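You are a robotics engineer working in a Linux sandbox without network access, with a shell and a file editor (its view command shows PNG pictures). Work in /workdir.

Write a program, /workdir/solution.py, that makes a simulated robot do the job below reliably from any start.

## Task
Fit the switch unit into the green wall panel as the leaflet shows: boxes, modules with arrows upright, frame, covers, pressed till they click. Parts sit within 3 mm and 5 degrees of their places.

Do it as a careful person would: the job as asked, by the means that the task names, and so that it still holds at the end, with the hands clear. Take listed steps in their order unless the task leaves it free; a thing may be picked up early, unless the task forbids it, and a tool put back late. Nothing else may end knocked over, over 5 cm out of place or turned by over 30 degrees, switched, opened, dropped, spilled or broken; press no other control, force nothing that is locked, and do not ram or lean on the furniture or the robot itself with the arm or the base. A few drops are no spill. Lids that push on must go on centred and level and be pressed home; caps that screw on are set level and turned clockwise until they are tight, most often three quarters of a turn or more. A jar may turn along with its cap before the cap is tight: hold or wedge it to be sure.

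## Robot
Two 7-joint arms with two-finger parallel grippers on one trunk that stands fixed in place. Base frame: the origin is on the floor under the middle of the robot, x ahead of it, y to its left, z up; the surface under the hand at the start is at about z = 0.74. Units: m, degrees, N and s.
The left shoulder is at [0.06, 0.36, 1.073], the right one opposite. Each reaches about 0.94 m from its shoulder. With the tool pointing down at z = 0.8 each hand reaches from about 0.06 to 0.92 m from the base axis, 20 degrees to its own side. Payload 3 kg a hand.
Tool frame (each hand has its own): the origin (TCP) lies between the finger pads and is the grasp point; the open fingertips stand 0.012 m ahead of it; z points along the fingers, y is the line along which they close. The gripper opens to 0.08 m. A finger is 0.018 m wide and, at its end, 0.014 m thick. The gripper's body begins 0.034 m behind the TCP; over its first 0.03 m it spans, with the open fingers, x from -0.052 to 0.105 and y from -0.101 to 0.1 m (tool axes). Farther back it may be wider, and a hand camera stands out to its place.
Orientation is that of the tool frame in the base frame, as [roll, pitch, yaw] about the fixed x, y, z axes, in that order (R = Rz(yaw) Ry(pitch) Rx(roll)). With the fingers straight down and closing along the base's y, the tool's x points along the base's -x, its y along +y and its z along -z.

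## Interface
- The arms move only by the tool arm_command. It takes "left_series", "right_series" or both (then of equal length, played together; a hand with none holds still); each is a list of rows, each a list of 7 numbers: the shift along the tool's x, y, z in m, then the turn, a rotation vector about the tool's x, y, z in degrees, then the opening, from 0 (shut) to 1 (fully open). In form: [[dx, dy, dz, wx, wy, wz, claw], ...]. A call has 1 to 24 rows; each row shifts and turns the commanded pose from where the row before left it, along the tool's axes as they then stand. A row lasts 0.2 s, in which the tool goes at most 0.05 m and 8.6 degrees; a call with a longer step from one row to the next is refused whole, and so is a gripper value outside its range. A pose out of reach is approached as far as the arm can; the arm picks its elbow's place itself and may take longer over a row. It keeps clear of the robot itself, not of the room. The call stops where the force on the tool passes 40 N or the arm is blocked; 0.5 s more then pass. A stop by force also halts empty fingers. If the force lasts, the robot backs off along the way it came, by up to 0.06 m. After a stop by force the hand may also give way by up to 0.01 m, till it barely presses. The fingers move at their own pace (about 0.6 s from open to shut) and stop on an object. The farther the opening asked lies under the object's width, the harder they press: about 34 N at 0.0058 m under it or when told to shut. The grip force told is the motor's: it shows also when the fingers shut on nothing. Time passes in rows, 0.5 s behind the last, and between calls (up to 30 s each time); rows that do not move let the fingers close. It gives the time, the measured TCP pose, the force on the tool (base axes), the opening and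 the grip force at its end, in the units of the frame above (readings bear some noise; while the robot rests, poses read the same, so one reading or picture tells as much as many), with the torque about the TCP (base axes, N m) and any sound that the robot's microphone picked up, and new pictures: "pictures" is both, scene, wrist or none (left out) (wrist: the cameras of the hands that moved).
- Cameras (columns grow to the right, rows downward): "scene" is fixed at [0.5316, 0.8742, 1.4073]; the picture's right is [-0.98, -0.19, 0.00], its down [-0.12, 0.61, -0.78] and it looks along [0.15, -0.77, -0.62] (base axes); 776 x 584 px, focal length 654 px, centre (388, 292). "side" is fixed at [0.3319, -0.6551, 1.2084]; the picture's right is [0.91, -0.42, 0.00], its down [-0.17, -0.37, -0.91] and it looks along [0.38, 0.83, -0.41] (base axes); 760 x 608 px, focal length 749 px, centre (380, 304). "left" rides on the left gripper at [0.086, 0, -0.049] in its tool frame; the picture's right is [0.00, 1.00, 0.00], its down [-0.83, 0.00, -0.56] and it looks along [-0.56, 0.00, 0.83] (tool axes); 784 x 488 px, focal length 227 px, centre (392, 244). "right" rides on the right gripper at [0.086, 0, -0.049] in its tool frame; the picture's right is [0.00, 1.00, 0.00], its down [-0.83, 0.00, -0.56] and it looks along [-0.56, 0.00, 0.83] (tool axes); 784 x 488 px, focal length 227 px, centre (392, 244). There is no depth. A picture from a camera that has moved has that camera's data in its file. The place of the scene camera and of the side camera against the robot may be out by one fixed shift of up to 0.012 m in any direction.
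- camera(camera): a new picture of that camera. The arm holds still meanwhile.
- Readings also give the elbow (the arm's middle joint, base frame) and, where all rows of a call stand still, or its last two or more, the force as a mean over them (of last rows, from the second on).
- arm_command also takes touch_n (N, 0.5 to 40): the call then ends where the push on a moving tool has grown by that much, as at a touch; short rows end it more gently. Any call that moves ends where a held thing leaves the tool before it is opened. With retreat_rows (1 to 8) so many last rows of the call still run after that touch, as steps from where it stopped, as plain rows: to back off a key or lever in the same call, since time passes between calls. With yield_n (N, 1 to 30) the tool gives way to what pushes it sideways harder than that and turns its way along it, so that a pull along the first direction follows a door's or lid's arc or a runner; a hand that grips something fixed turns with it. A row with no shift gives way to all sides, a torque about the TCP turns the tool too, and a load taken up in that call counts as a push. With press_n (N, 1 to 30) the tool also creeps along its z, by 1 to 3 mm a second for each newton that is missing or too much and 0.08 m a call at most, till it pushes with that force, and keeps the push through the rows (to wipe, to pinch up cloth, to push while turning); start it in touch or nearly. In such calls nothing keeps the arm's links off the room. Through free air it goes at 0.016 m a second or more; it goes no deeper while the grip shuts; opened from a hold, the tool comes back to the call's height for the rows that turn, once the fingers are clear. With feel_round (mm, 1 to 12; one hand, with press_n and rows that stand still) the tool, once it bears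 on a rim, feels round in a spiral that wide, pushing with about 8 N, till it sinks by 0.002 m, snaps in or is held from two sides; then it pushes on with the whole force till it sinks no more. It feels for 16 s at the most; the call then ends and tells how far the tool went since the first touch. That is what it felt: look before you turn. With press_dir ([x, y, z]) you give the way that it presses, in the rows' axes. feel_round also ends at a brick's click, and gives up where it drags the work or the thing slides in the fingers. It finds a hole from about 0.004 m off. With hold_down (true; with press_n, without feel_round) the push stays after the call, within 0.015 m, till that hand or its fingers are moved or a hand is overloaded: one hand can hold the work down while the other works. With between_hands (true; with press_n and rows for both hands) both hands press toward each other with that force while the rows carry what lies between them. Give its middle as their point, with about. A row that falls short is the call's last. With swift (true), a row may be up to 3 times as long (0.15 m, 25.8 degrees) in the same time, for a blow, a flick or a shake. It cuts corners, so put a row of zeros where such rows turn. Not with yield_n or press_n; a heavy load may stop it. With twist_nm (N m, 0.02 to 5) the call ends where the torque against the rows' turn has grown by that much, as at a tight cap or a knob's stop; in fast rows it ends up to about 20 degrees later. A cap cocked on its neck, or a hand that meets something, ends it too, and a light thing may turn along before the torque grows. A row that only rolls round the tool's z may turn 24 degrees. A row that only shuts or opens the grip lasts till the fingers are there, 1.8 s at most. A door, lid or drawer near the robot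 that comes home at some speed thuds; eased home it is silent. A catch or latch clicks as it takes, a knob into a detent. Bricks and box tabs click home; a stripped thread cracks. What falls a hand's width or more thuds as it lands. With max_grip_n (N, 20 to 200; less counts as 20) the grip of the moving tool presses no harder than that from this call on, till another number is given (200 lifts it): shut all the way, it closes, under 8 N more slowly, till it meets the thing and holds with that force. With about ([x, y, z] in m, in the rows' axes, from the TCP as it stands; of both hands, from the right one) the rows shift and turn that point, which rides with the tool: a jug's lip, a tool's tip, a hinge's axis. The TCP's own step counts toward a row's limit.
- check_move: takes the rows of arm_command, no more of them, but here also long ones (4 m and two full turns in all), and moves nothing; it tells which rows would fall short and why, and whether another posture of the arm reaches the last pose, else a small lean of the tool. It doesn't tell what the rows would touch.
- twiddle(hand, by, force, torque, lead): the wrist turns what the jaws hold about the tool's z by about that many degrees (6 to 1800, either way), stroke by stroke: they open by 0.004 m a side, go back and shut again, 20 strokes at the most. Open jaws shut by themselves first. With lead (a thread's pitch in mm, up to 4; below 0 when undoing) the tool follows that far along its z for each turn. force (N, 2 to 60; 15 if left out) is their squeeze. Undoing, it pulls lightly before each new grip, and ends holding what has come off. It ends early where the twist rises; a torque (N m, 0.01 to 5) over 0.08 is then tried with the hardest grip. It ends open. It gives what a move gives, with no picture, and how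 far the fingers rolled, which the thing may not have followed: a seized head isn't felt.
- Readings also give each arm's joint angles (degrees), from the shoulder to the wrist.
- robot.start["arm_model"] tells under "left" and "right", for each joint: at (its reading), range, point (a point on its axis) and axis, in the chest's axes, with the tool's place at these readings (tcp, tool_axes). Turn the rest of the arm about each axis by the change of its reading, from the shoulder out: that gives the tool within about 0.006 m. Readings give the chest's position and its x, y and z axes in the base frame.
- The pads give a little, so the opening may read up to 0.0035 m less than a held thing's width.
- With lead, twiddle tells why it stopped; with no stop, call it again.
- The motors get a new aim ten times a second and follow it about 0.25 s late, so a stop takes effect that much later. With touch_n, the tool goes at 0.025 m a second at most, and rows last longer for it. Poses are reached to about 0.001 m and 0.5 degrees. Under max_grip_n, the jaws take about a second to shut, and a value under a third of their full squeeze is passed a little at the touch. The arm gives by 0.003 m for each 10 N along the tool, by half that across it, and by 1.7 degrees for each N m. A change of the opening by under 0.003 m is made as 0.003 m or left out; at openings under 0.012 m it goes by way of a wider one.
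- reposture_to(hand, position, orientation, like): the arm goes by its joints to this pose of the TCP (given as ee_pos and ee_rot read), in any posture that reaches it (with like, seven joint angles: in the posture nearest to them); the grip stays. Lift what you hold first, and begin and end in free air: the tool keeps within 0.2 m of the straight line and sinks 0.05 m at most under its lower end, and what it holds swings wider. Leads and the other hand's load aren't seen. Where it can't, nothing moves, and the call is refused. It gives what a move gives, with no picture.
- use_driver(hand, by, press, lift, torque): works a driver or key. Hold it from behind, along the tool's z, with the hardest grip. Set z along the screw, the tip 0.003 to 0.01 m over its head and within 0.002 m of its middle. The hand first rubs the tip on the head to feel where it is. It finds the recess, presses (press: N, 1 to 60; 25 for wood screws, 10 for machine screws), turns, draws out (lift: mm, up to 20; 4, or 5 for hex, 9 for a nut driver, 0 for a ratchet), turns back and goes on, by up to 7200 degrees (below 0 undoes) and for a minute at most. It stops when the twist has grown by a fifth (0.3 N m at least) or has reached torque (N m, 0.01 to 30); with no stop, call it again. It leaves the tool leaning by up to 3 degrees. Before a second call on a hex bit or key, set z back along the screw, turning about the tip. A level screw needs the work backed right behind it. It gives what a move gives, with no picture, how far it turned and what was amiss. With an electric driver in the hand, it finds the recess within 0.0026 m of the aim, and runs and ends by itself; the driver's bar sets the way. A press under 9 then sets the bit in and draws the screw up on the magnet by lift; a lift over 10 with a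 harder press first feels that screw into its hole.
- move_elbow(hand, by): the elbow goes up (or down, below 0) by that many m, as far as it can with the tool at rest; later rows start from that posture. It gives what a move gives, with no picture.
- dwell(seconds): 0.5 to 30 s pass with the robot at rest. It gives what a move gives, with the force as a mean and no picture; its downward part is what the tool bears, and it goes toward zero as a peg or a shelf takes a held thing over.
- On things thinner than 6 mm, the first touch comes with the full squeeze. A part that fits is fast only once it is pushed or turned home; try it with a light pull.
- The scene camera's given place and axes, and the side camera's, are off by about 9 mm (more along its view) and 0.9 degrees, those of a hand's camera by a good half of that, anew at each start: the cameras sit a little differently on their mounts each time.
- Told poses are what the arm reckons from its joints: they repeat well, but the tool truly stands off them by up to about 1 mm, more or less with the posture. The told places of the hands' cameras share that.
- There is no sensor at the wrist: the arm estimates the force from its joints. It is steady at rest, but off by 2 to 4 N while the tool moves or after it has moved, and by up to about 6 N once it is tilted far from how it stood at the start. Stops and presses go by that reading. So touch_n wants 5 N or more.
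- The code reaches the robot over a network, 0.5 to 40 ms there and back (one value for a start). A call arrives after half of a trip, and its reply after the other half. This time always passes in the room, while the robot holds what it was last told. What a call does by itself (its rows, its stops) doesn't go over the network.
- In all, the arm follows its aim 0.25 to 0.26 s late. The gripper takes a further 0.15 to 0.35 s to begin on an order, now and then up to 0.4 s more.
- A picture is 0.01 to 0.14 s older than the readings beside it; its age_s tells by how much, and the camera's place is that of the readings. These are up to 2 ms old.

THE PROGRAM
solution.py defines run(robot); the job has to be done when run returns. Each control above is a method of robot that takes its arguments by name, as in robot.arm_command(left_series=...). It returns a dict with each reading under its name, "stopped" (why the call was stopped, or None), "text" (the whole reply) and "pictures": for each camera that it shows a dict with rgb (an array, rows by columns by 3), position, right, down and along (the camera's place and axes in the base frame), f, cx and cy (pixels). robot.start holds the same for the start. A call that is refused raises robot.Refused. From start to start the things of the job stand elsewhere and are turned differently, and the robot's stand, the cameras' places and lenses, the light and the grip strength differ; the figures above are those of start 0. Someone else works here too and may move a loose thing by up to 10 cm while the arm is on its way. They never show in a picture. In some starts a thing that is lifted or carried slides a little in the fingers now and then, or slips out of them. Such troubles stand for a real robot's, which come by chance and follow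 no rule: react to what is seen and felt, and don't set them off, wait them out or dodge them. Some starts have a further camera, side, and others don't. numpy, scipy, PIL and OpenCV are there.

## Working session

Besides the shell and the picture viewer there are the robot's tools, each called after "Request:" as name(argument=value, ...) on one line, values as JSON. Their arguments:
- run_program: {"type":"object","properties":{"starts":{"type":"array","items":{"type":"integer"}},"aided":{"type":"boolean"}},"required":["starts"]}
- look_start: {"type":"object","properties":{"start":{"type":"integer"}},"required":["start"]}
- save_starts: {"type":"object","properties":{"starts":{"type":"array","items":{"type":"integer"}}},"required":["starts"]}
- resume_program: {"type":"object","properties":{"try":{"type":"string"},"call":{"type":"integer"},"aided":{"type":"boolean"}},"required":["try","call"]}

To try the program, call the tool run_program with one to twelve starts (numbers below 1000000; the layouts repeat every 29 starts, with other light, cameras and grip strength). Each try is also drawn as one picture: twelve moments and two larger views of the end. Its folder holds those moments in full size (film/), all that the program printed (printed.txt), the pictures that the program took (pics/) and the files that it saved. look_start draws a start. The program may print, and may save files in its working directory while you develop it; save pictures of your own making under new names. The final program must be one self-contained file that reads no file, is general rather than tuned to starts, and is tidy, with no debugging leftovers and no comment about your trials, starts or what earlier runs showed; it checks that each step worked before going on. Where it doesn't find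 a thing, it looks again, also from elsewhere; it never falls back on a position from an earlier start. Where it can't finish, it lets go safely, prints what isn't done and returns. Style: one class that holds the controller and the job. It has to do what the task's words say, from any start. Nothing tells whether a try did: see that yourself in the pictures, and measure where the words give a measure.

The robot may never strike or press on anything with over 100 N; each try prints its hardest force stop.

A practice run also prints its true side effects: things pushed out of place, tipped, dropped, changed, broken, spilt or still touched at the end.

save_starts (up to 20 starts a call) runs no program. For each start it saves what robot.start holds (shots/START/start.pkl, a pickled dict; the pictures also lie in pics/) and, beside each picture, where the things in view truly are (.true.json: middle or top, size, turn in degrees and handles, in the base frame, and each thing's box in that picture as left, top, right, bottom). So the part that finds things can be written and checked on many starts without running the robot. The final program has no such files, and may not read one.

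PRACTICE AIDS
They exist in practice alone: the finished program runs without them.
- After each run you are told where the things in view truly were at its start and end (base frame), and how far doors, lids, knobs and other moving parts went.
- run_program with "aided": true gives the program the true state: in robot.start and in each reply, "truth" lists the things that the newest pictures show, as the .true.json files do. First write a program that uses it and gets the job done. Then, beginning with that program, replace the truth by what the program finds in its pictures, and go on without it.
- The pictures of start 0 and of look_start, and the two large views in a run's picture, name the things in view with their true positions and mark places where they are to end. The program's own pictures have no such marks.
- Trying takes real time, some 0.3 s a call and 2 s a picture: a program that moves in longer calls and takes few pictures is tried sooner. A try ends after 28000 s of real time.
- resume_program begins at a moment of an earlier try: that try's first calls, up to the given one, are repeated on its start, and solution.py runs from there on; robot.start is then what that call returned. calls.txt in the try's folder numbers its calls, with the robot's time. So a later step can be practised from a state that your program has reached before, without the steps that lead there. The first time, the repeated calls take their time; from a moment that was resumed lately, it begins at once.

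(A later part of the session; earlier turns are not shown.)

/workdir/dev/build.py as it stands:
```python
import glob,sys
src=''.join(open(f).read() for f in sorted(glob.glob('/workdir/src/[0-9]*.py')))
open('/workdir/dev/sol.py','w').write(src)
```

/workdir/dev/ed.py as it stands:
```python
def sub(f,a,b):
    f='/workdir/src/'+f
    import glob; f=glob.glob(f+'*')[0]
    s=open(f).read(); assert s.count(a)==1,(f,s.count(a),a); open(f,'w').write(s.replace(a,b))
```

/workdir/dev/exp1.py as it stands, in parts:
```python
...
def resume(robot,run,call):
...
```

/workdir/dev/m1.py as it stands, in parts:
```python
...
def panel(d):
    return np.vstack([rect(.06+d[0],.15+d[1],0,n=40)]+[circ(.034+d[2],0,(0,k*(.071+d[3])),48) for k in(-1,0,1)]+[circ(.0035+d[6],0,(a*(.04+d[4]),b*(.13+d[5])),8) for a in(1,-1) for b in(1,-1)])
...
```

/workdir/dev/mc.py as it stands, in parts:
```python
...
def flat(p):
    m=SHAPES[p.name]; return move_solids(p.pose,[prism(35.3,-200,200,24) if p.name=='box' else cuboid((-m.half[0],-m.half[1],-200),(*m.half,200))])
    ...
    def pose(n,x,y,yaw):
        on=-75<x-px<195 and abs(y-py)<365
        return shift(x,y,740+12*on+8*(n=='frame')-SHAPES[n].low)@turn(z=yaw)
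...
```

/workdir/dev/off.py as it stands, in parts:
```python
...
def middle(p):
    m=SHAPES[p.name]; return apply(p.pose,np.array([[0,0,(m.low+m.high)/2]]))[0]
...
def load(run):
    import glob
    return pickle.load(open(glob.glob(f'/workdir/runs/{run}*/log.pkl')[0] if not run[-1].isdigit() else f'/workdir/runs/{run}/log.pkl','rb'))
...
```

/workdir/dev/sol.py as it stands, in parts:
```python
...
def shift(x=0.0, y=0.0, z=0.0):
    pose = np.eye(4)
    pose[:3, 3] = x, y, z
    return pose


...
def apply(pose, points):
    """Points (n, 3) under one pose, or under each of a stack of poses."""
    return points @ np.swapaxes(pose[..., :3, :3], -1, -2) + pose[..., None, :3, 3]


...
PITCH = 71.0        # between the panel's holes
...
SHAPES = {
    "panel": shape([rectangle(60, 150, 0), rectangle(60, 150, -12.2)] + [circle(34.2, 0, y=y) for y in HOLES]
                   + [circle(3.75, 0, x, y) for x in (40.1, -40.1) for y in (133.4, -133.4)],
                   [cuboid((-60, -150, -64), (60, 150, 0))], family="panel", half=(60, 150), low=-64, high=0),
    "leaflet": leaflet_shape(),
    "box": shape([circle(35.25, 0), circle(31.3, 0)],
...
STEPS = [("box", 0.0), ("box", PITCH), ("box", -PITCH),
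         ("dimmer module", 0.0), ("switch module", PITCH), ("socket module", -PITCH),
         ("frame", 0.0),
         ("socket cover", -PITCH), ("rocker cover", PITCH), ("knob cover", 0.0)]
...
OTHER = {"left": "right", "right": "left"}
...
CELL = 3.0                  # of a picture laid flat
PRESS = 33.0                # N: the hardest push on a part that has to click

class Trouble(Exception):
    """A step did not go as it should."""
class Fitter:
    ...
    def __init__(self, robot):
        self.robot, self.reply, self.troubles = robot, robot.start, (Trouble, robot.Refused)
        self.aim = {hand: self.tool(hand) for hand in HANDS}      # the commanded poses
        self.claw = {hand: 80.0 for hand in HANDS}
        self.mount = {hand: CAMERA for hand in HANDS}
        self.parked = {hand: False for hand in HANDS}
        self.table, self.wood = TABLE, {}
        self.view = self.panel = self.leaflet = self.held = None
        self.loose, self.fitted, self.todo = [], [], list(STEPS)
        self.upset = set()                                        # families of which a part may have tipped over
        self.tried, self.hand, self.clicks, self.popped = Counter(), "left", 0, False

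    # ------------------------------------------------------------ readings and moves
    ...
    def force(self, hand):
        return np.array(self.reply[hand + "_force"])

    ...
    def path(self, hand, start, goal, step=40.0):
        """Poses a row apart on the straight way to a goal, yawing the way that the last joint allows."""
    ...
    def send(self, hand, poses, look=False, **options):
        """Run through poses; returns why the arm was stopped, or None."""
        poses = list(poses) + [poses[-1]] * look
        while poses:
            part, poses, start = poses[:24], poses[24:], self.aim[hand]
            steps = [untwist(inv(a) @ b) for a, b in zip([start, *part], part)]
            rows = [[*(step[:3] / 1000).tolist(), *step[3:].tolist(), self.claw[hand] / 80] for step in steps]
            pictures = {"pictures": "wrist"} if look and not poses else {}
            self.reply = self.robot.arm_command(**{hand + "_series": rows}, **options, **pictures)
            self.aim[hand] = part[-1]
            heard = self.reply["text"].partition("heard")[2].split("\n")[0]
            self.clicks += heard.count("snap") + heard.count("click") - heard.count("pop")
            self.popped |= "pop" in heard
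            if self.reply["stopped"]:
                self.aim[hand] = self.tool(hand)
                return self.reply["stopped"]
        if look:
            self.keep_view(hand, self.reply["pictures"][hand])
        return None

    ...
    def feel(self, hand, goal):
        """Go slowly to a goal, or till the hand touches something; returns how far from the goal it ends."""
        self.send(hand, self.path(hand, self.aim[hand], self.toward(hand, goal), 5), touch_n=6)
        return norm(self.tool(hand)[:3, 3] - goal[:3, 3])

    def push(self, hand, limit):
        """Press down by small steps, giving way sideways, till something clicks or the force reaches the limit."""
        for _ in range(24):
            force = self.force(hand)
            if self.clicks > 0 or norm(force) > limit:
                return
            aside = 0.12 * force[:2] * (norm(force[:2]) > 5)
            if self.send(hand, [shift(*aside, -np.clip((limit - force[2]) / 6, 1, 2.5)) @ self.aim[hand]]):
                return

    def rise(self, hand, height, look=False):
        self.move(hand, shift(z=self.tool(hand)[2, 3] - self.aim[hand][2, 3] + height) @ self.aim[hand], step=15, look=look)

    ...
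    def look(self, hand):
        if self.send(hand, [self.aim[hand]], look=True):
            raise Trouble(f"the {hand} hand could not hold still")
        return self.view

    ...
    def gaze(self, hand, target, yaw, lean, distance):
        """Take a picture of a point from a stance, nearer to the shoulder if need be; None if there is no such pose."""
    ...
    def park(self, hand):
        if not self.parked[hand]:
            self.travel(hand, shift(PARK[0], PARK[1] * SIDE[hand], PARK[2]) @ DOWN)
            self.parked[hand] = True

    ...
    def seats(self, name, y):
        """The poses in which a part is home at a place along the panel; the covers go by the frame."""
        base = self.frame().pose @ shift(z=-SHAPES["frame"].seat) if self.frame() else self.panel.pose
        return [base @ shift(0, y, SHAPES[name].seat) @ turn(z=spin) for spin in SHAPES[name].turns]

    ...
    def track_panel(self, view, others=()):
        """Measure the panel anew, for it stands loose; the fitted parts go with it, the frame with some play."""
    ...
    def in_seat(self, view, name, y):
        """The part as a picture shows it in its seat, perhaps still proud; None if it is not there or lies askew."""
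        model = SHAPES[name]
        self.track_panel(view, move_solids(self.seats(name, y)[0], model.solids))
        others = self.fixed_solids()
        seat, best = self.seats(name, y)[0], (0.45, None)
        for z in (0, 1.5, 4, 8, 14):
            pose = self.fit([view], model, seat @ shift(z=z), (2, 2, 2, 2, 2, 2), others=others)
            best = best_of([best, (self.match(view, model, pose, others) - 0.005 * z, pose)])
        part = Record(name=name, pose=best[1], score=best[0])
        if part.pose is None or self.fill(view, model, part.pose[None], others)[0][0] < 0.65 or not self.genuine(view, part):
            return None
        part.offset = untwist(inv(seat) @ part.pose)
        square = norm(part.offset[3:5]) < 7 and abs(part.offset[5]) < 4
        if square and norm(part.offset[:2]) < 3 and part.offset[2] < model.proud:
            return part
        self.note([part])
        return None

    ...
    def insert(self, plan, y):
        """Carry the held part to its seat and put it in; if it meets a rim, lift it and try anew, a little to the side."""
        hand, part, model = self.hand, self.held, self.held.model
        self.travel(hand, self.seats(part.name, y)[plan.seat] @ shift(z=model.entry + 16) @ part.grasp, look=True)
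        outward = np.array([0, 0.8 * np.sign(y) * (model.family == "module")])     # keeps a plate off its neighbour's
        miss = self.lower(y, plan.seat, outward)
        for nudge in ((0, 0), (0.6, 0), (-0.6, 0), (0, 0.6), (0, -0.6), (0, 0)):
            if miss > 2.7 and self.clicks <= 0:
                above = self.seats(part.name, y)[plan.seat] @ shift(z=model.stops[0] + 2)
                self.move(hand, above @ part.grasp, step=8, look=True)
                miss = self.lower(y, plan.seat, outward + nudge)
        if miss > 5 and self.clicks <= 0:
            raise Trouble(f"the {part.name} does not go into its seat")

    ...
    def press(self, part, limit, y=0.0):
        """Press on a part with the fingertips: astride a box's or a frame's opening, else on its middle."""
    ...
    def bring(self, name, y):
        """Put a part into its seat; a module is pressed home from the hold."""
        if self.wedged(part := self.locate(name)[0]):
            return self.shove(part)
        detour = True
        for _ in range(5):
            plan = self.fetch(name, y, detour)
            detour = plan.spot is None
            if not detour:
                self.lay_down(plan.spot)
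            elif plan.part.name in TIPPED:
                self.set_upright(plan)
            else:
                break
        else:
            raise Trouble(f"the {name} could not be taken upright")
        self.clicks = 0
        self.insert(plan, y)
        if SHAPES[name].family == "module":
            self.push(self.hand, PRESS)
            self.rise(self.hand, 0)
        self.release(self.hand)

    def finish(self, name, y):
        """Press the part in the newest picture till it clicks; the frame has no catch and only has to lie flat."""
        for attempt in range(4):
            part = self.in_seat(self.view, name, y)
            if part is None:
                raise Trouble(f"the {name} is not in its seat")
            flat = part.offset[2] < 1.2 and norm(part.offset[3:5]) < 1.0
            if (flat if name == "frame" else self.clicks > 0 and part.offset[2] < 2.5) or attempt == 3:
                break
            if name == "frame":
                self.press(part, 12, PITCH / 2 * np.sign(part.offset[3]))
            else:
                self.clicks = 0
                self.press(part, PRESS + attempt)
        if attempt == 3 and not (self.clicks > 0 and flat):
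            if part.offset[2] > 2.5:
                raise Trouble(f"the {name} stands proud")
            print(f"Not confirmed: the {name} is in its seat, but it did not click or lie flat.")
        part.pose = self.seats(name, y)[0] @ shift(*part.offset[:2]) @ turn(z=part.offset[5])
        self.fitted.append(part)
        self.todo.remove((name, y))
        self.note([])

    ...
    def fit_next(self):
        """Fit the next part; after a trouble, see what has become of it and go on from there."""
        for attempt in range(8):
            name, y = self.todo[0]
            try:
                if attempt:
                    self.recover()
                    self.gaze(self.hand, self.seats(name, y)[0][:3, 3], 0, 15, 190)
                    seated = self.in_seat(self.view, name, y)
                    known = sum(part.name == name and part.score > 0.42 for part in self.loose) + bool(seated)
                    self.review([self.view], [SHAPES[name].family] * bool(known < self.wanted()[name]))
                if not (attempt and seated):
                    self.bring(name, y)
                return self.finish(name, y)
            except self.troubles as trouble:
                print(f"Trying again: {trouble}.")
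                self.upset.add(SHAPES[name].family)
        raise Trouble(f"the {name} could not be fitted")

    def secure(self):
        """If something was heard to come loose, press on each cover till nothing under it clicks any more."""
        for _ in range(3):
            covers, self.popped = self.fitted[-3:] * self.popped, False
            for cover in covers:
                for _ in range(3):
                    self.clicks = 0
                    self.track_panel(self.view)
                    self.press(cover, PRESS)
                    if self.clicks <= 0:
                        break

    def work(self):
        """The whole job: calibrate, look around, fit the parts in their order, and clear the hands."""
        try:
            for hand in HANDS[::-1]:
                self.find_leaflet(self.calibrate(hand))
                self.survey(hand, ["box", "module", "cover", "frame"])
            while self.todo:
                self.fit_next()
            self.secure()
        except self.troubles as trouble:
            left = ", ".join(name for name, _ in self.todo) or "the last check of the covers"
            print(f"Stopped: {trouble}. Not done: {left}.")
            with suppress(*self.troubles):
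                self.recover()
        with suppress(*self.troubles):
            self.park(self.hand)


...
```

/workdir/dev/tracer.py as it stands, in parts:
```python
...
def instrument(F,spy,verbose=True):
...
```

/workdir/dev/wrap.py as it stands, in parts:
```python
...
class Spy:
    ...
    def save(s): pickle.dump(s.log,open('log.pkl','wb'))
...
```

```bash
cd /workdir && cat dev/ed.py && python3 - <<'E'
import sys; sys.path.insert(0,'dev')
from ed import sub
sub('6','''        """Press on a part with the fingertips: astride a box's or a frame's opening, else on its middle."""
        hand, model = self.hand, SHAPES[part.name]
        opening, top = {"box": (58, 0), "frame": (0, 0), "module": (0, 12)}.get(model.family, (0, model.high))
''','''        """Press on a part with the fingertips: on the rim of a box or a socket, else on its middle line."""
        hand, top = self.hand, SHAPES[part.name].high
        opening = {"box": 58, "socket cover": 30}.get(part.name, 0)
''')
E
python3 dev/build.py; grep -n "def press" -A22 dev/sol.py | head -30
cat > dev/exp10.py <<'E'
"""dev only: presses on the covers of a finished unit many times"""
from sol import *
from exp1 import resume
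def run(robot,src,call,ways):
    F=resume(robot,src,call); hand=F.hand; F.claw[hand]=0; F.look(hand)
    out=open('trace.txt','w',buffering=1)
    name,y=STEPS[len(F.fitted)]; F.fitted.append(F.in_seat(F.view,name,y))
    f=F.send; log=[]; last=[0]
    def send(*a,**k):
        r=f(*a,**k); h=[l for l in F.reply['text'].split('\n') if 'heard' in l]
        if h or r and 'limit' in r: log.append((h,'before',last[0],(r or '')[57:80]))
        last[0]=round(F.force(hand)[2])
        return r
    F.send=send
    for i,n in ways:
        for k in range(n):
            F.track_panel(F.view); F.clicks=-9; F.press(F.fitted[i],PRESS+2)
            if log:
                print(F.fitted[i].name,k,log,file=out); log.clear(); F.secure(); print('  secured',log,file=out); log.clear()
        print('done',F.fitted[i].name,n,F.panel.pose[:3,3],file=out)
E
cat > solution.py <<'E'
import sys; sys.path.insert(0,'/workdir/dev')
import exp10
def run(robot): exp10.run(robot,'058_start4067',267,[(7,70),(8,25),(9,25)])
E
```

```text
def sub(f,a,b):
    f='/workdir/src/'+f
    import glob; f=glob.glob(f+'*')[0]
    s=open(f).read(); assert s.count(a)==1,(f,s.count(a),a); open(f,'w').write(s.replace(a,b))
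1314:    def press(self, part, limit, y=0.0):
1315-        """Press on a part with the fingertips: on the rim of a box or a socket, else on its middle line."""
1316-        hand, top = self.hand, SHAPES[part.name].high
1317-        opening = {"box": 58, "socket cover": 30}.get(part.name, 0)
1318-        yaw = 90 * round(wrap(heading(self.aim[hand]) - heading(part.pose)) / 90)
1319-        ways = product((0, 90, -90, 180), range(-30, 36, 5))
1320-        for spin, lean in sorted(ways, key=lambda way: abs(way[0]) / 12 + abs(way[1])):
1321-            pose = stance(heading(part.pose) + yaw + spin, lean)
1322-            pose[:3, 3] = apply(part.pose, np.array([[0, y, top]]))[0] - (pose @ lowest_edge(lean))[:3, 3]
1323-            if self.slack(hand, pose) > 8 and self.room(shift(z=4) @ pose, opening, self.obstacles()) > 0:
1324-                break
1325-        else:
1326-            raise Trouble(f"the {part.name} is out of reach")
1327-        self.grip(hand, opening)
1328-        self.move(hand, shift(z=25) @ pose, shift(z=6) @ pose, step=15)
1329-        self.feel(hand, shift(z=-12 - max(part.offset[2], 0)) @ pose)
1330-        self.push(hand, limit)
1331-        self.rise(hand, 45, look=True)
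1332-
1333-    def wedged(self, part):
1334-        """Whether a part is the frame and lies on the modules so that the fingers find no room in its windows."""
1335-        seats = self.seats("frame", 0)
1336-        return part.name == "frame" and norm((part.pose - seats[0])[:3, 3]) < 45 and not self.plans(part, seats)
```

Request:
resume_program(try="058_start4067", call=267, aided=true)

```text
start 4067: the program ran to its end; ended at 1969 s after 1686 calls; force stops 1, the hardest at 57 N; side effects: none; picture: runs/063_start4067/film.png
truly, at the start (base frame, m): grey triple frame middle [0.8, 0.05, 0.764], turned -90.0 degrees; orange cavity box middle [0.625, 0.267, 0.775], turned -90.0 degrees; orange cavity box middle [0.625, 0.37, 0.775], turned -90.0 degrees; orange cavity box middle [0.73, 0.267, 0.775], turned -90.0 degrees; black switch module middle [0.541, -0.289, 0.76], turned -5.0 degrees; rocker cover middle [0.793, 0.368, 0.761], turned -180.0 degrees; blue dimmer module middle [0.769, -0.179, 0.772], turned 128.0 degrees; knob cover middle [0.749, -0.297, 0.764], turned 44.0 degrees; red socket module middle [0.527, -0.083, 0.76], turned 118.0 degrees; socket cover middle [0.844, 0.222, 0.761], turned 119.0 degrees; green wall panel middle [0.65, 0.05, 0.784], turned -90.0 degrees; switch kit board middle [0.71, 0.05, 0.75], turned -90.0 degrees
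truly, at the end (base frame, m): grey triple frame middle [0.682, 0.071, 0.824], turned -89.0 degrees; orange cavity box middle [0.681, 0.143, 0.794], turned -94.0 degrees; orange cavity box middle [0.682, 0.072, 0.794], turned -121.0 degrees; orange cavity box middle [0.683, 0.001, 0.794], turned -118.0 degrees; rocker cover middle [0.681, 0.143, 0.83], turned -91.0 degrees; knob cover middle [0.682, 0.072, 0.834], turned 92.0 degrees; socket cover middle [0.683, 0.001, 0.831], turned 91.0 degrees; green wall panel middle [0.682, 0.072, 0.784], turned -89.0 degrees; switch kit board middle [0.719, 0.056, 0.75], turned -90.0 degrees; switch unit leaflet middle [1.007, -0.013, 0.873], turned -92.0 degrees
```

```bash
cd /workdir && cut -c1-400 $(ls -d runs/* | tail -1)/trace.txt | head -40
```

```text
socket cover 43 [([], 'before', 24, 'ed its limit at 57 N (t')]
  secured []
done socket cover 70 [667.2  60.3 816.3]
done rocker cover 25 [674.9  65.4 816.3]
done knob cover 25 [681.9  70.9 816.2]
```

```bash
cd /workdir && grep -n "clicks\|popped\|PRESS" src/*.py && python3 - <<'E'
import sys,glob; sys.path.insert(0,'dev')
def sub(a,b):
    fs=[f for f in glob.glob('/workdir/src/*.py') if a in open(f).read()]
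    assert len(fs)==1,(fs,a); s=open(fs[0]).read(); assert s.count(a)==1,a; open(fs[0],'w').write(s.replace(a,b))
sub('PRESS = 33.0                # N: the hardest push on a part that has to click','PRESS = 30.0                # N: the push on a part that has to click ends here')
sub('''        self.tried, self.hand, self.clicks, self.popped = Counter(), "left", 0, False
''','''        self.owed = 0                                             # catches that have yet to click, or have let go again
        self.tried, self.hand = Counter(), "left"
''')
sub('''            self.clicks += heard.count("snap") + heard.count("click") - heard.count("pop")
            self.popped |= "pop" in heard
''','''            self.owed += heard.count("pop") - heard.count("snap") - heard.count("click")
''')
sub('till something clicks or the force reaches the limit."""','till no click is owed or the force reaches the limit."""')
sub('if self.clicks > 0 or norm(force) > limit:','if self.owed <= 0 or norm(force) > limit:')
sub('part = Record(name=name, pose=best[1], score=best[0])','part = Record(name=name, pose=best[1], score=best[0], hole=y)')
sub('if miss > 2.7 and self.clicks <= 0:','if miss > 2.7 and self.owed > 0:')
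sub('if miss > 5 and self.clicks <= 0:','if miss > 5 and self.owed > 0:')
sub('''        self.clicks = 0
        self.insert(plan, y)
''','''        self.insert(plan, y)
''')
sub('''        self.feel(hand, shift(z=-12 - max(part.offset[2], 0)) @ pose)
        self.push(hand, limit)
''','''        self.feel(hand, shift(z=-12 - max(part.offset[2], 0)) @ pose)
        if SHAPES[part.name].family == "module" and part.hole:      # draws its plate off its neighbour's
            self.push(hand, 7)
            self.send(hand, [shift(*np.sign(part.hole) * way * part.pose[:3, 1]) @ self.aim[hand] for way in (0.7, 1.4, 2)])
        self.push(hand, limit)
''')
sub('''            if (flat if name == "frame" else self.clicks > 0 and part.offset[2] < 2.5) or attempt == 3:
                break
            if name == "frame":
                self.press(part, 12, PITCH / 2 * np.sign(part.offset[3]))
            else:
                self.clicks = 0
                self.press(part, PRESS + attempt)
        if attempt == 3 and not (self.clicks > 0 and flat):
            if part.offset[2] > 2.5:
                raise Trouble(f"the {name} stands proud")
            print(f"Not confirmed: the {name} is in its seat, but it did not click or lie flat.")
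''','''            if (flat if name == "frame" else self.owed != 1) or attempt == 3:
                break
            if name == "frame":
                self.press(part, 12, PITCH / 2 * np.sign(part.offset[3]))
            else:
                self.press(part, PRESS + 2 * attempt)
        if self.owed > 0 and part.offset[2] > 2.5 + (self.owed > 1):
            raise Trouble(f"the {name} stands proud")
        self.owed -= name == "frame"
''')
sub('''        """Fit the next part; after a trouble, see what has become of it and go on from there."""
''','''        """Fit the next part; after a trouble, see what has become of it and go on from there."""
        self.owed = 1
''')
sub('''        """If something was heard to come loose, press on each cover till nothing under it clicks any more."""
        for _ in range(3):
            covers, self.popped = self.fitted[-3:] * self.popped, False
            for cover in covers:
                for _ in range(3):
                    self.clicks = 0
                    self.track_panel(self.view)
                    self.press(cover, PRESS)
                    if self.clicks <= 0:
                        break
''','''        """While a click is owed, press on the topmost part in each hole in turn, the latest last."""
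        tops = {part.hole: part for part in self.fitted if part.name != "frame"}
        for part in 3 * sorted(tops.values(), key=lambda part: part is self.fitted[-1]):
            if self.owed > 0:
                try:
                    self.track_panel(self.view)
                    self.press(part, PRESS)
                except self.troubles as trouble:
                    print(f"Trying again: {trouble}.")
                    self.rise(self.hand, 30, look=True)
        if self.owed > 0:
            print(f"Not confirmed: the {self.fitted[-1].name} is in its seat, but a click is missing.")
''')
sub('''                self.fit_next()
            self.secure()
''','''                self.fit_next()
                self.secure()
''')
E
python3 dev/build.py; sed -i 's/F\.clicks/F.owed/' dev/tracer.py; grep -n "clicks" dev/sol.py; python3 -m pyflakes dev/sol.py 2>&1 | head; awk 'length>130' dev/sol.py | head; grep -n "def finish" -A72 dev/sol.py
```

```text
src/1_head.py:319:PRESS = 33.0                # N: the hardest push on a part that has to click
src/2_motion.py:20:        self.tried, self.hand, self.clicks, self.popped = Counter(), "left", 0, False
src/2_motion.py:80:            self.clicks += heard.count("snap") + heard.count("click") - heard.count("pop")
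src/2_motion.py:81:            self.popped |= "pop" in heard
src/2_motion.py:134:        """Press down by small steps, giving way sideways, till something clicks or the force reaches the limit."""
src/2_motion.py:137:            if self.clicks > 0 or norm(force) > limit:
src/6_job.py:172:            if miss > 2.7 and self.clicks <= 0:
src/6_job.py:176:        if miss > 5 and self.clicks <= 0:
src/7_run.py:20:        self.clicks = 0
src/7_run.py:23:            self.push(self.hand, PRESS)
src/7_run.py:28:        """Press the part in the newest picture till it clicks; the frame has no catch and only has to lie flat."""
src/7_run.py:34:            if (flat if name == "frame" else self.clicks > 0 and part.offset[2] < 2.5) or attempt == 3:
src/7_run.py:39:                self.clicks = 0
src/7_run.py:40:                self.press(part, PRESS + attempt)
src/7_run.py:41:        if attempt == 3 and not (self.clicks > 0 and flat):
src/7_run.py:86:        """If something was heard to come loose, press on each cover till nothing under it clicks any more."""
src/7_run.py:88:            covers, self.popped = self.fitted[-3:] * self.popped, False
src/7_run.py:91:                    self.clicks = 0
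src/7_run.py:93:                    self.press(cover, PRESS)
src/7_run.py:94:                    if self.clicks <= 0:
1391:        """Press the part in the newest picture till it clicks; the frame has no catch and only has to lie flat."""
python3.13: No module named pyflakes
1390:    def finish(self, name, y):
1391-        """Press the part in the newest picture till it clicks; the frame has no catch and only has to lie flat."""
1392-        for attempt in range(4):
1393-            part = self.in_seat(self.view, name, y)
1394-            if part is None:
1395-                raise Trouble(f"the {name} is not in its seat")
1396-            flat = part.offset[2] < 1.2 and norm(part.offset[3:5]) < 1.0
1397-            if (flat if name == "frame" else self.owed != 1) or attempt == 3:
1398-                break
1399-            if name == "frame":
1400-                self.press(part, 12, PITCH / 2 * np.sign(part.offset[3]))
1401-            else:
1402-                self.press(part, PRESS + 2 * attempt)
1403-        if self.owed > 0 and part.offset[2] > 2.5 + (self.owed > 1):
1404-            raise Trouble(f"the {name} stands proud")
1405-        self.owed -= name == "frame"
1406-        part.pose = self.seats(name, y)[0] @ shift(*part.offset[:2]) @ turn(z=part.offset[5])
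1407-        self.fitted.append(part)
1408-        self.todo.remove((name, y))
1409-        self.note([])
1410-
1411-    def recover(self):
1412-        """Get the hand free after a trouble: lay down what it holds, or else let go, and rise."""
1413-        hand = self.hand
1414-        if self.holding():
1415-            with suppress(Trouble):
1416-                self.rise(hand, 30)
1417-            with suppress(Trouble):
1418-                return self.lay_down()
1419-            self.feel(hand, shift(z=self.table - self.tool(hand)[2, 3]) @ self.tool(hand))
1420-        lost, self.held = self.held, None
1421-        self.grip(hand, min(80, max(self.opening(hand) + 8, self.claw[hand])))
1422-        self.rise(hand, 50)
1423-        self.grip(hand, 80)
1424-        if lost and self.gaze(hand, np.r_[self.tool(hand)[:2, 3], self.table], 0, 10, 300):
1425-            self.review([self.view], [lost.model.family])
1426-
1427-    def fit_next(self):
1428-        """Fit the next part; after a trouble, see what has become of it and go on from there."""
1429-        self.owed = 1
1430-        for attempt in range(8):
1431-            name, y = self.todo[0]
1432-            try:
1433-                if attempt:
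1434-                    self.recover()
1435-                    self.gaze(self.hand, self.seats(name, y)[0][:3, 3], 0, 15, 190)
1436-                    seated = self.in_seat(self.view, name, y)
1437-                    known = sum(part.name == name and part.score > 0.42 for part in self.loose) + bool(seated)
1438-                    self.review([self.view], [SHAPES[name].family] * bool(known < self.wanted()[name]))
1439-                if not (attempt and seated):
1440-                    self.bring(name, y)
1441-                return self.finish(name, y)
1442-            except self.troubles as trouble:
1443-                print(f"Trying again: {trouble}.")
1444-                self.upset.add(SHAPES[name].family)
1445-        raise Trouble(f"the {name} could not be fitted")
1446-
1447-    def secure(self):
1448-        """While a click is owed, press on the topmost part in each hole in turn, the latest last."""
1449-        tops = {part.hole: part for part in self.fitted if part.name != "frame"}
1450-        for part in 3 * sorted(tops.values(), key=lambda part: part is self.fitted[-1]):
1451-            if self.owed > 0:
1452-                try:
1453-                    self.track_panel(self.view)
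1454-                    self.press(part, PRESS)
1455-                except self.troubles as trouble:
1456-                    print(f"Trying again: {trouble}.")
1457-                    self.rise(self.hand, 30, look=True)
1458-        if self.owed > 0:
1459-            print(f"Not confirmed: the {self.fitted[-1].name} is in its seat, but a click is missing.")
1460-
1461-    def work(self):
1462-        """The whole job: calibrate, look around, fit the parts in their order, and clear the hands."""
```

```bash
cd /workdir && python3 - <<'E'
import sys; sys.path.insert(0,'dev')
from ed import sub
sub('7','if self.owed > 0 and part.offset[2] > 2.5 + (self.owed > 1):','if self.owed == 1 and part.offset[2] > 2.5:')
sub('7','''        """Press the part in the newest picture till it clicks; the frame has no catch and only has to lie flat."""
''','''        """Press the part in the newest picture till it clicks or another lets go; the frame only has to lie flat."""
''')
import pickle
for r in ('058_start4063','058_start4067'):
    L=pickle.load(open(f'runs/{r}/log.pkl','rb'))
    print(r,[(e['call'],e['hand'][0],len(pickle.loads(e['state'])['fitted']),bool(pickle.loads(e['state'])['held'])) for e in L if 130<e['call']<235])
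E
python3 dev/build.py; tail -36 runs/059_start4067/calls.txt | tr '\n' ';'
cat > dev/exp11.py <<'E'
"""dev only: goes on from the press of a part"""
import contextlib, traceback
from sol import *
from exp1 import resume
from wrap import Spy
from tracer import instrument
def run(robot,src,call,hand,owed,whole=True):
    spy=Spy(robot); F=resume(spy,src,call); spy.fitter=F; instrument(F,spy); out=open('trace.txt','w',buffering=1)
    F.held=None; F.hand=hand; F.parked={hand:False,OTHER[hand]:True}; F.claw[hand]=round(F.opening(hand)); F.todo=list(STEPS[len(F.fitted):])
    for p in F.fitted: p.hole=PITCH*round(apply(inv(F.panel.pose),p.pose[None,:3,3])[0,1]/PITCH)
    with contextlib.redirect_stdout(out):
        try:
            F.owed=owed; F.rise(hand,40); name,y=F.todo[0]; F.gaze(hand,F.seats(name,y)[0][:3,3],0,15,190)
            F.finish(name,y); F.secure(); print('OWED',F.owed)
            while F.todo and whole: F.fit_next(); F.secure(); print('OWED',F.owed)
            F.park(F.hand)
        except Exception: traceback.print_exc(file=out)
    spy.save()
E
```

```text
058_start4063 [(140, 'r', 4, False), (143, 'r', 5, False), (149, 'r', 5, True), (150, 'r', 5, True), (156, 'r', 5, True), (166, 'r', 5, False), (168, 'r', 6, False), (177, 'r', 6, False), (178, 'r', 6, False), (181, 'r', 6, False), (186, 'r', 6, True), (187, 'r', 6, True), (194, 'r', 6, False), (199, 'l', 7, False), (207, 'l', 7, False), (210, 'l', 7, False), (215, 'l', 7, True), (216, 'l', 7, True), (222, 'l', 7, True), (229, 'l', 7, False)]
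058_start4067 [(139, 'r', 4, False), (141, 'r', 5, False), (146, 'r', 5, True), (147, 'r', 5, True), (153, 'r', 5, True), (163, 'r', 5, False), (167, 'l', 6, False), (172, 'l', 6, True), (173, 'l', 6, True), (180, 'l', 6, False), (182, 'l', 7, False), (187, 'l', 7, True), (188, 'l', 7, True), (194, 'l', 7, True), (200, 'l', 7, False), (210, 'l', 7, False), (212, 'l', 8, False), (217, 'l', 8, True), (218, 'l', 8, True), (224, 'l', 8, True), (231, 'l', 8, False)]
213 397.1 s arm_command;214 398.5 s arm_command;215 399.3 s arm_command;216 400.0 s arm_command;217 400.8 s arm_command;218 401.5 s arm_command;219 402.2 s arm_command;220 403.0 s arm_command;221 403.9 s arm_command;222 405.3 s arm_command;223 406.0 s arm_command;224 406.8 s arm_command;225 407.5 s arm_command;226 408.2 s arm_command;227 409.0 s arm_command;228 409.7 s arm_command;229 410.4 s arm_command;230 411.2 s arm_command;231 412.3 s arm_command;232 413.0 s arm_command;233 414.4 s arm_command;234 415.2 s arm_command;235 415.9 s arm_command;236 416.6 s arm_command;237 417.4 s arm_command;238 418.1 s arm_command;239 418.9 s arm_command;240 419.6 s arm_command;241 420.3 s arm_command;242 421.1 s arm_command;243 421.8 s arm_command;244 422.6 s arm_command;245 423.3 s arm_command;246 424.4 s arm_command;247 425.5 s arm_command;248 426.6 s arm_command;
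```

```bash
cd /workdir && cat > solution.py <<'E'
import sys,os; sys.path.insert(0,'/workdir/dev')
import exp11
def run(robot):
    if os.getcwd().endswith('4063'): exp11.run(robot,'058_start4063',166,'right',1,False)
    else: exp11.run(robot,'058_start4067',210,'left',4)
E
```

```text
(no output)
```

Request:
resume_program(try="057_start4063", call=157, aided=true)

```text
start 4063: the program ran to its end; ended at 357 s after 14 calls; force stops 0; side effects: none; picture: runs/064_start4063/film.png
truly, at the start (base frame, m): grey triple frame middle [0.8, 0.0, 0.764], turned -90.0 degrees; orange cavity box middle [0.625, 0.217, 0.775], turned -90.0 degrees; orange cavity box middle [0.625, 0.32, 0.775], turned -90.0 degrees; orange cavity box middle [0.73, 0.217, 0.775], turned -90.0 degrees; black switch module middle [0.579, -0.35, 0.772], turned 107.0 degrees; rocker cover middle [0.718, 0.33, 0.761], turned 88.0 degrees; blue dimmer module middle [0.803, -0.212, 0.772], turned 88.0 degrees; knob cover middle [0.788, -0.317, 0.764], turned -164.0 degrees; red socket module middle [0.532, -0.145, 0.76], turned 81.0 degrees; socket cover middle [0.868, 0.193, 0.757], turned 175.0 degrees; green wall panel middle [0.65, 0.0, 0.784], turned -90.0 degrees; switch kit board middle [0.71, 0.0, 0.75], turned -90.0 degrees
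truly, at the end (base frame, m): grey triple frame middle [0.8, 0.0, 0.764], turned -90.0 degrees; orange cavity box middle [0.652, 0.071, 0.794], turned -96.0 degrees; orange cavity box middle [0.651, 0.0, 0.794], turned -115.0 degrees; orange cavity box middle [0.651, -0.071, 0.794], turned -117.0 degrees; black switch module middle [0.652, 0.071, 0.811], turned -90.0 degrees; rocker cover middle [0.718, 0.33, 0.761], turned 88.0 degrees; blue dimmer module middle [0.651, 0.0, 0.811], turned -90.0 degrees; knob cover middle [0.788, -0.317, 0.764], turned -164.0 degrees; red socket module middle [0.651, -0.071, 0.811], turned -90.0 degrees; socket cover middle [0.868, 0.193, 0.757], turned 175.0 degrees
```

Request:
resume_program(try="059_start4067", call=231, aided=true)

```text
start 4067: the program ran to its end; ended at 563 s after 125 calls; force stops 1, the hardest at 168 N; side effects: none; picture: runs/065_start4067/film.png
truly, at the start (base frame, m): grey triple frame middle [0.8, 0.05, 0.764], turned -90.0 degrees; orange cavity box middle [0.625, 0.267, 0.775], turned -90.0 degrees; orange cavity box middle [0.625, 0.37, 0.775], turned -90.0 degrees; orange cavity box middle [0.73, 0.267, 0.775], turned -90.0 degrees; black switch module middle [0.541, -0.289, 0.76], turned -5.0 degrees; rocker cover middle [0.793, 0.368, 0.761], turned -180.0 degrees; blue dimmer module middle [0.769, -0.179, 0.772], turned 128.0 degrees; knob cover middle [0.749, -0.297, 0.764], turned 44.0 degrees; red socket module middle [0.527, -0.083, 0.76], turned 118.0 degrees; socket cover middle [0.844, 0.222, 0.761], turned 119.0 degrees; green wall panel middle [0.65, 0.05, 0.784], turned -90.0 degrees; switch kit board middle [0.71, 0.05, 0.75], turned -90.0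 degrees
truly, at the end (base frame, m): grey triple frame middle [0.651, 0.049, 0.824], turned -90.0 degrees; orange cavity box middle [0.652, -0.022, 0.794], turned -118.0 degrees; orange cavity box middle [0.652, 0.049, 0.794], turned -121.0 degrees; orange cavity box middle [0.652, 0.12, 0.794], turned -116.0 degrees; black switch module middle [0.652, 0.12, 0.811], turned -90.0 degrees; rocker cover middle [0.652, 0.12, 0.83], turned -91.0 degrees; blue dimmer module middle [0.652, 0.049, 0.811], turned -90.0 degrees; knob cover middle [0.652, 0.049, 0.834], turned 90.0 degrees; red socket module middle [0.652, -0.022, 0.811], turned -90.0 degrees; socket cover middle [0.651, -0.021, 0.831], turned 90.0 degrees
```

```bash
cd /workdir && for d in $(ls -d runs/* | tail -2); do echo == $d; grep -v "held m\|changed by as much.*\[\]\|feel miss\|fetched" $d/trace.txt | cut -c1-170; done
```

```text
== runs/064_start4063
[2 341s]   seat socket module ('-1.46 0.85 -0.52 0.45 -0.75 -0.05', 0.89)
[8 348s]    push 1 F [-1.4 -0.7  7.7] z 844.1
      call 12 t 351.6 |  ['heard: snap']
[12 352s]    push 0 F [-3.   0.4 19.2] z 842.9
[13 353s]   seat socket module ('0.89 -0.59 -1.20 0.17 -0.06 0.39', 0.93)
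OWED 0
== runs/065_start4067
      call 1 t 413.5 |  ['heard: snap']
[3 420s]   seat socket cover ('0.82 -1.14 0.30 -0.08 0.07 0.09', 0.93)
      call 6 t 425.2 | stopped in row 3 (left hand): the force on the tool changed by as much as was asked; the commanded pose now li ['heard: pop']
      call 7 t 426.0 |  ['heard: snap']
      call 11 t 428.9 |  ['heard: snap']
[16 433s]    push 2 F [-4.9  1.9 29.7] z 843.0
[22 440s]    push 2 F [-1.9  1.   7.4] z 844.0
      call 27 t 444.0 |  ['heard: snap']
[32 448s]    push 1 F [-4.1  0.6 30.7] z 842.8
      call 40 t 458.1 |  ['heard: snap']
[40 458s]    push 0 F [-5.4  2.1 16.1] z 852.3
OWED 0
[41 460s] PLAN rocker cover 71.0 left (0, 0) lean 0 cost 2 gape 70 
[43 464s]  confirm True rocker cover 1.03 793.43 367.99 763.71 yaw -89.7 tilt 0.6
[62 487s]   seat rocker cover ('-0.27 0.42 -0.19 0.49 -0.38 0.50', 0.86)
      call 68 t 493.5 |  ['heard: snap']
[68 494s]    push 0 F [-2.6  3.5 12. ] z 849.7
[69 495s]   seat rocker cover ('0.55 0.54 -1.77 0.62 -0.24 -0.30', 0.82)
OWED 0
[69 495s] PLAN knob cover 0.0 right (0, 0) lean 0 cost 2 gape 70 
[72 503s]  confirm True knob cover 0.88 749.19 -297.64 764.42 yaw 43.5 tilt 1.0
[114 549s]   seat knob cover ('0.39 -0.06 1.70 -0.06 -0.10 0.16', 0.73)
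      call 123 t 557.3 |  ['heard: snap']
[123 557s]    push 0 F [-5.  -5.8 23.9] z 857.6
[124 559s]   seat knob cover ('0.46 -0.51 0.73 0.37 0.68 0.47', 0.73)
OWED 0
```

```bash
cd /workdir && cp dev/sol.py solution.py && cp dev/sol.py dev/final_v4.py && cp -r src src_bak7 && python3 -m py_compile solution.py
```

```text
(no output)
```

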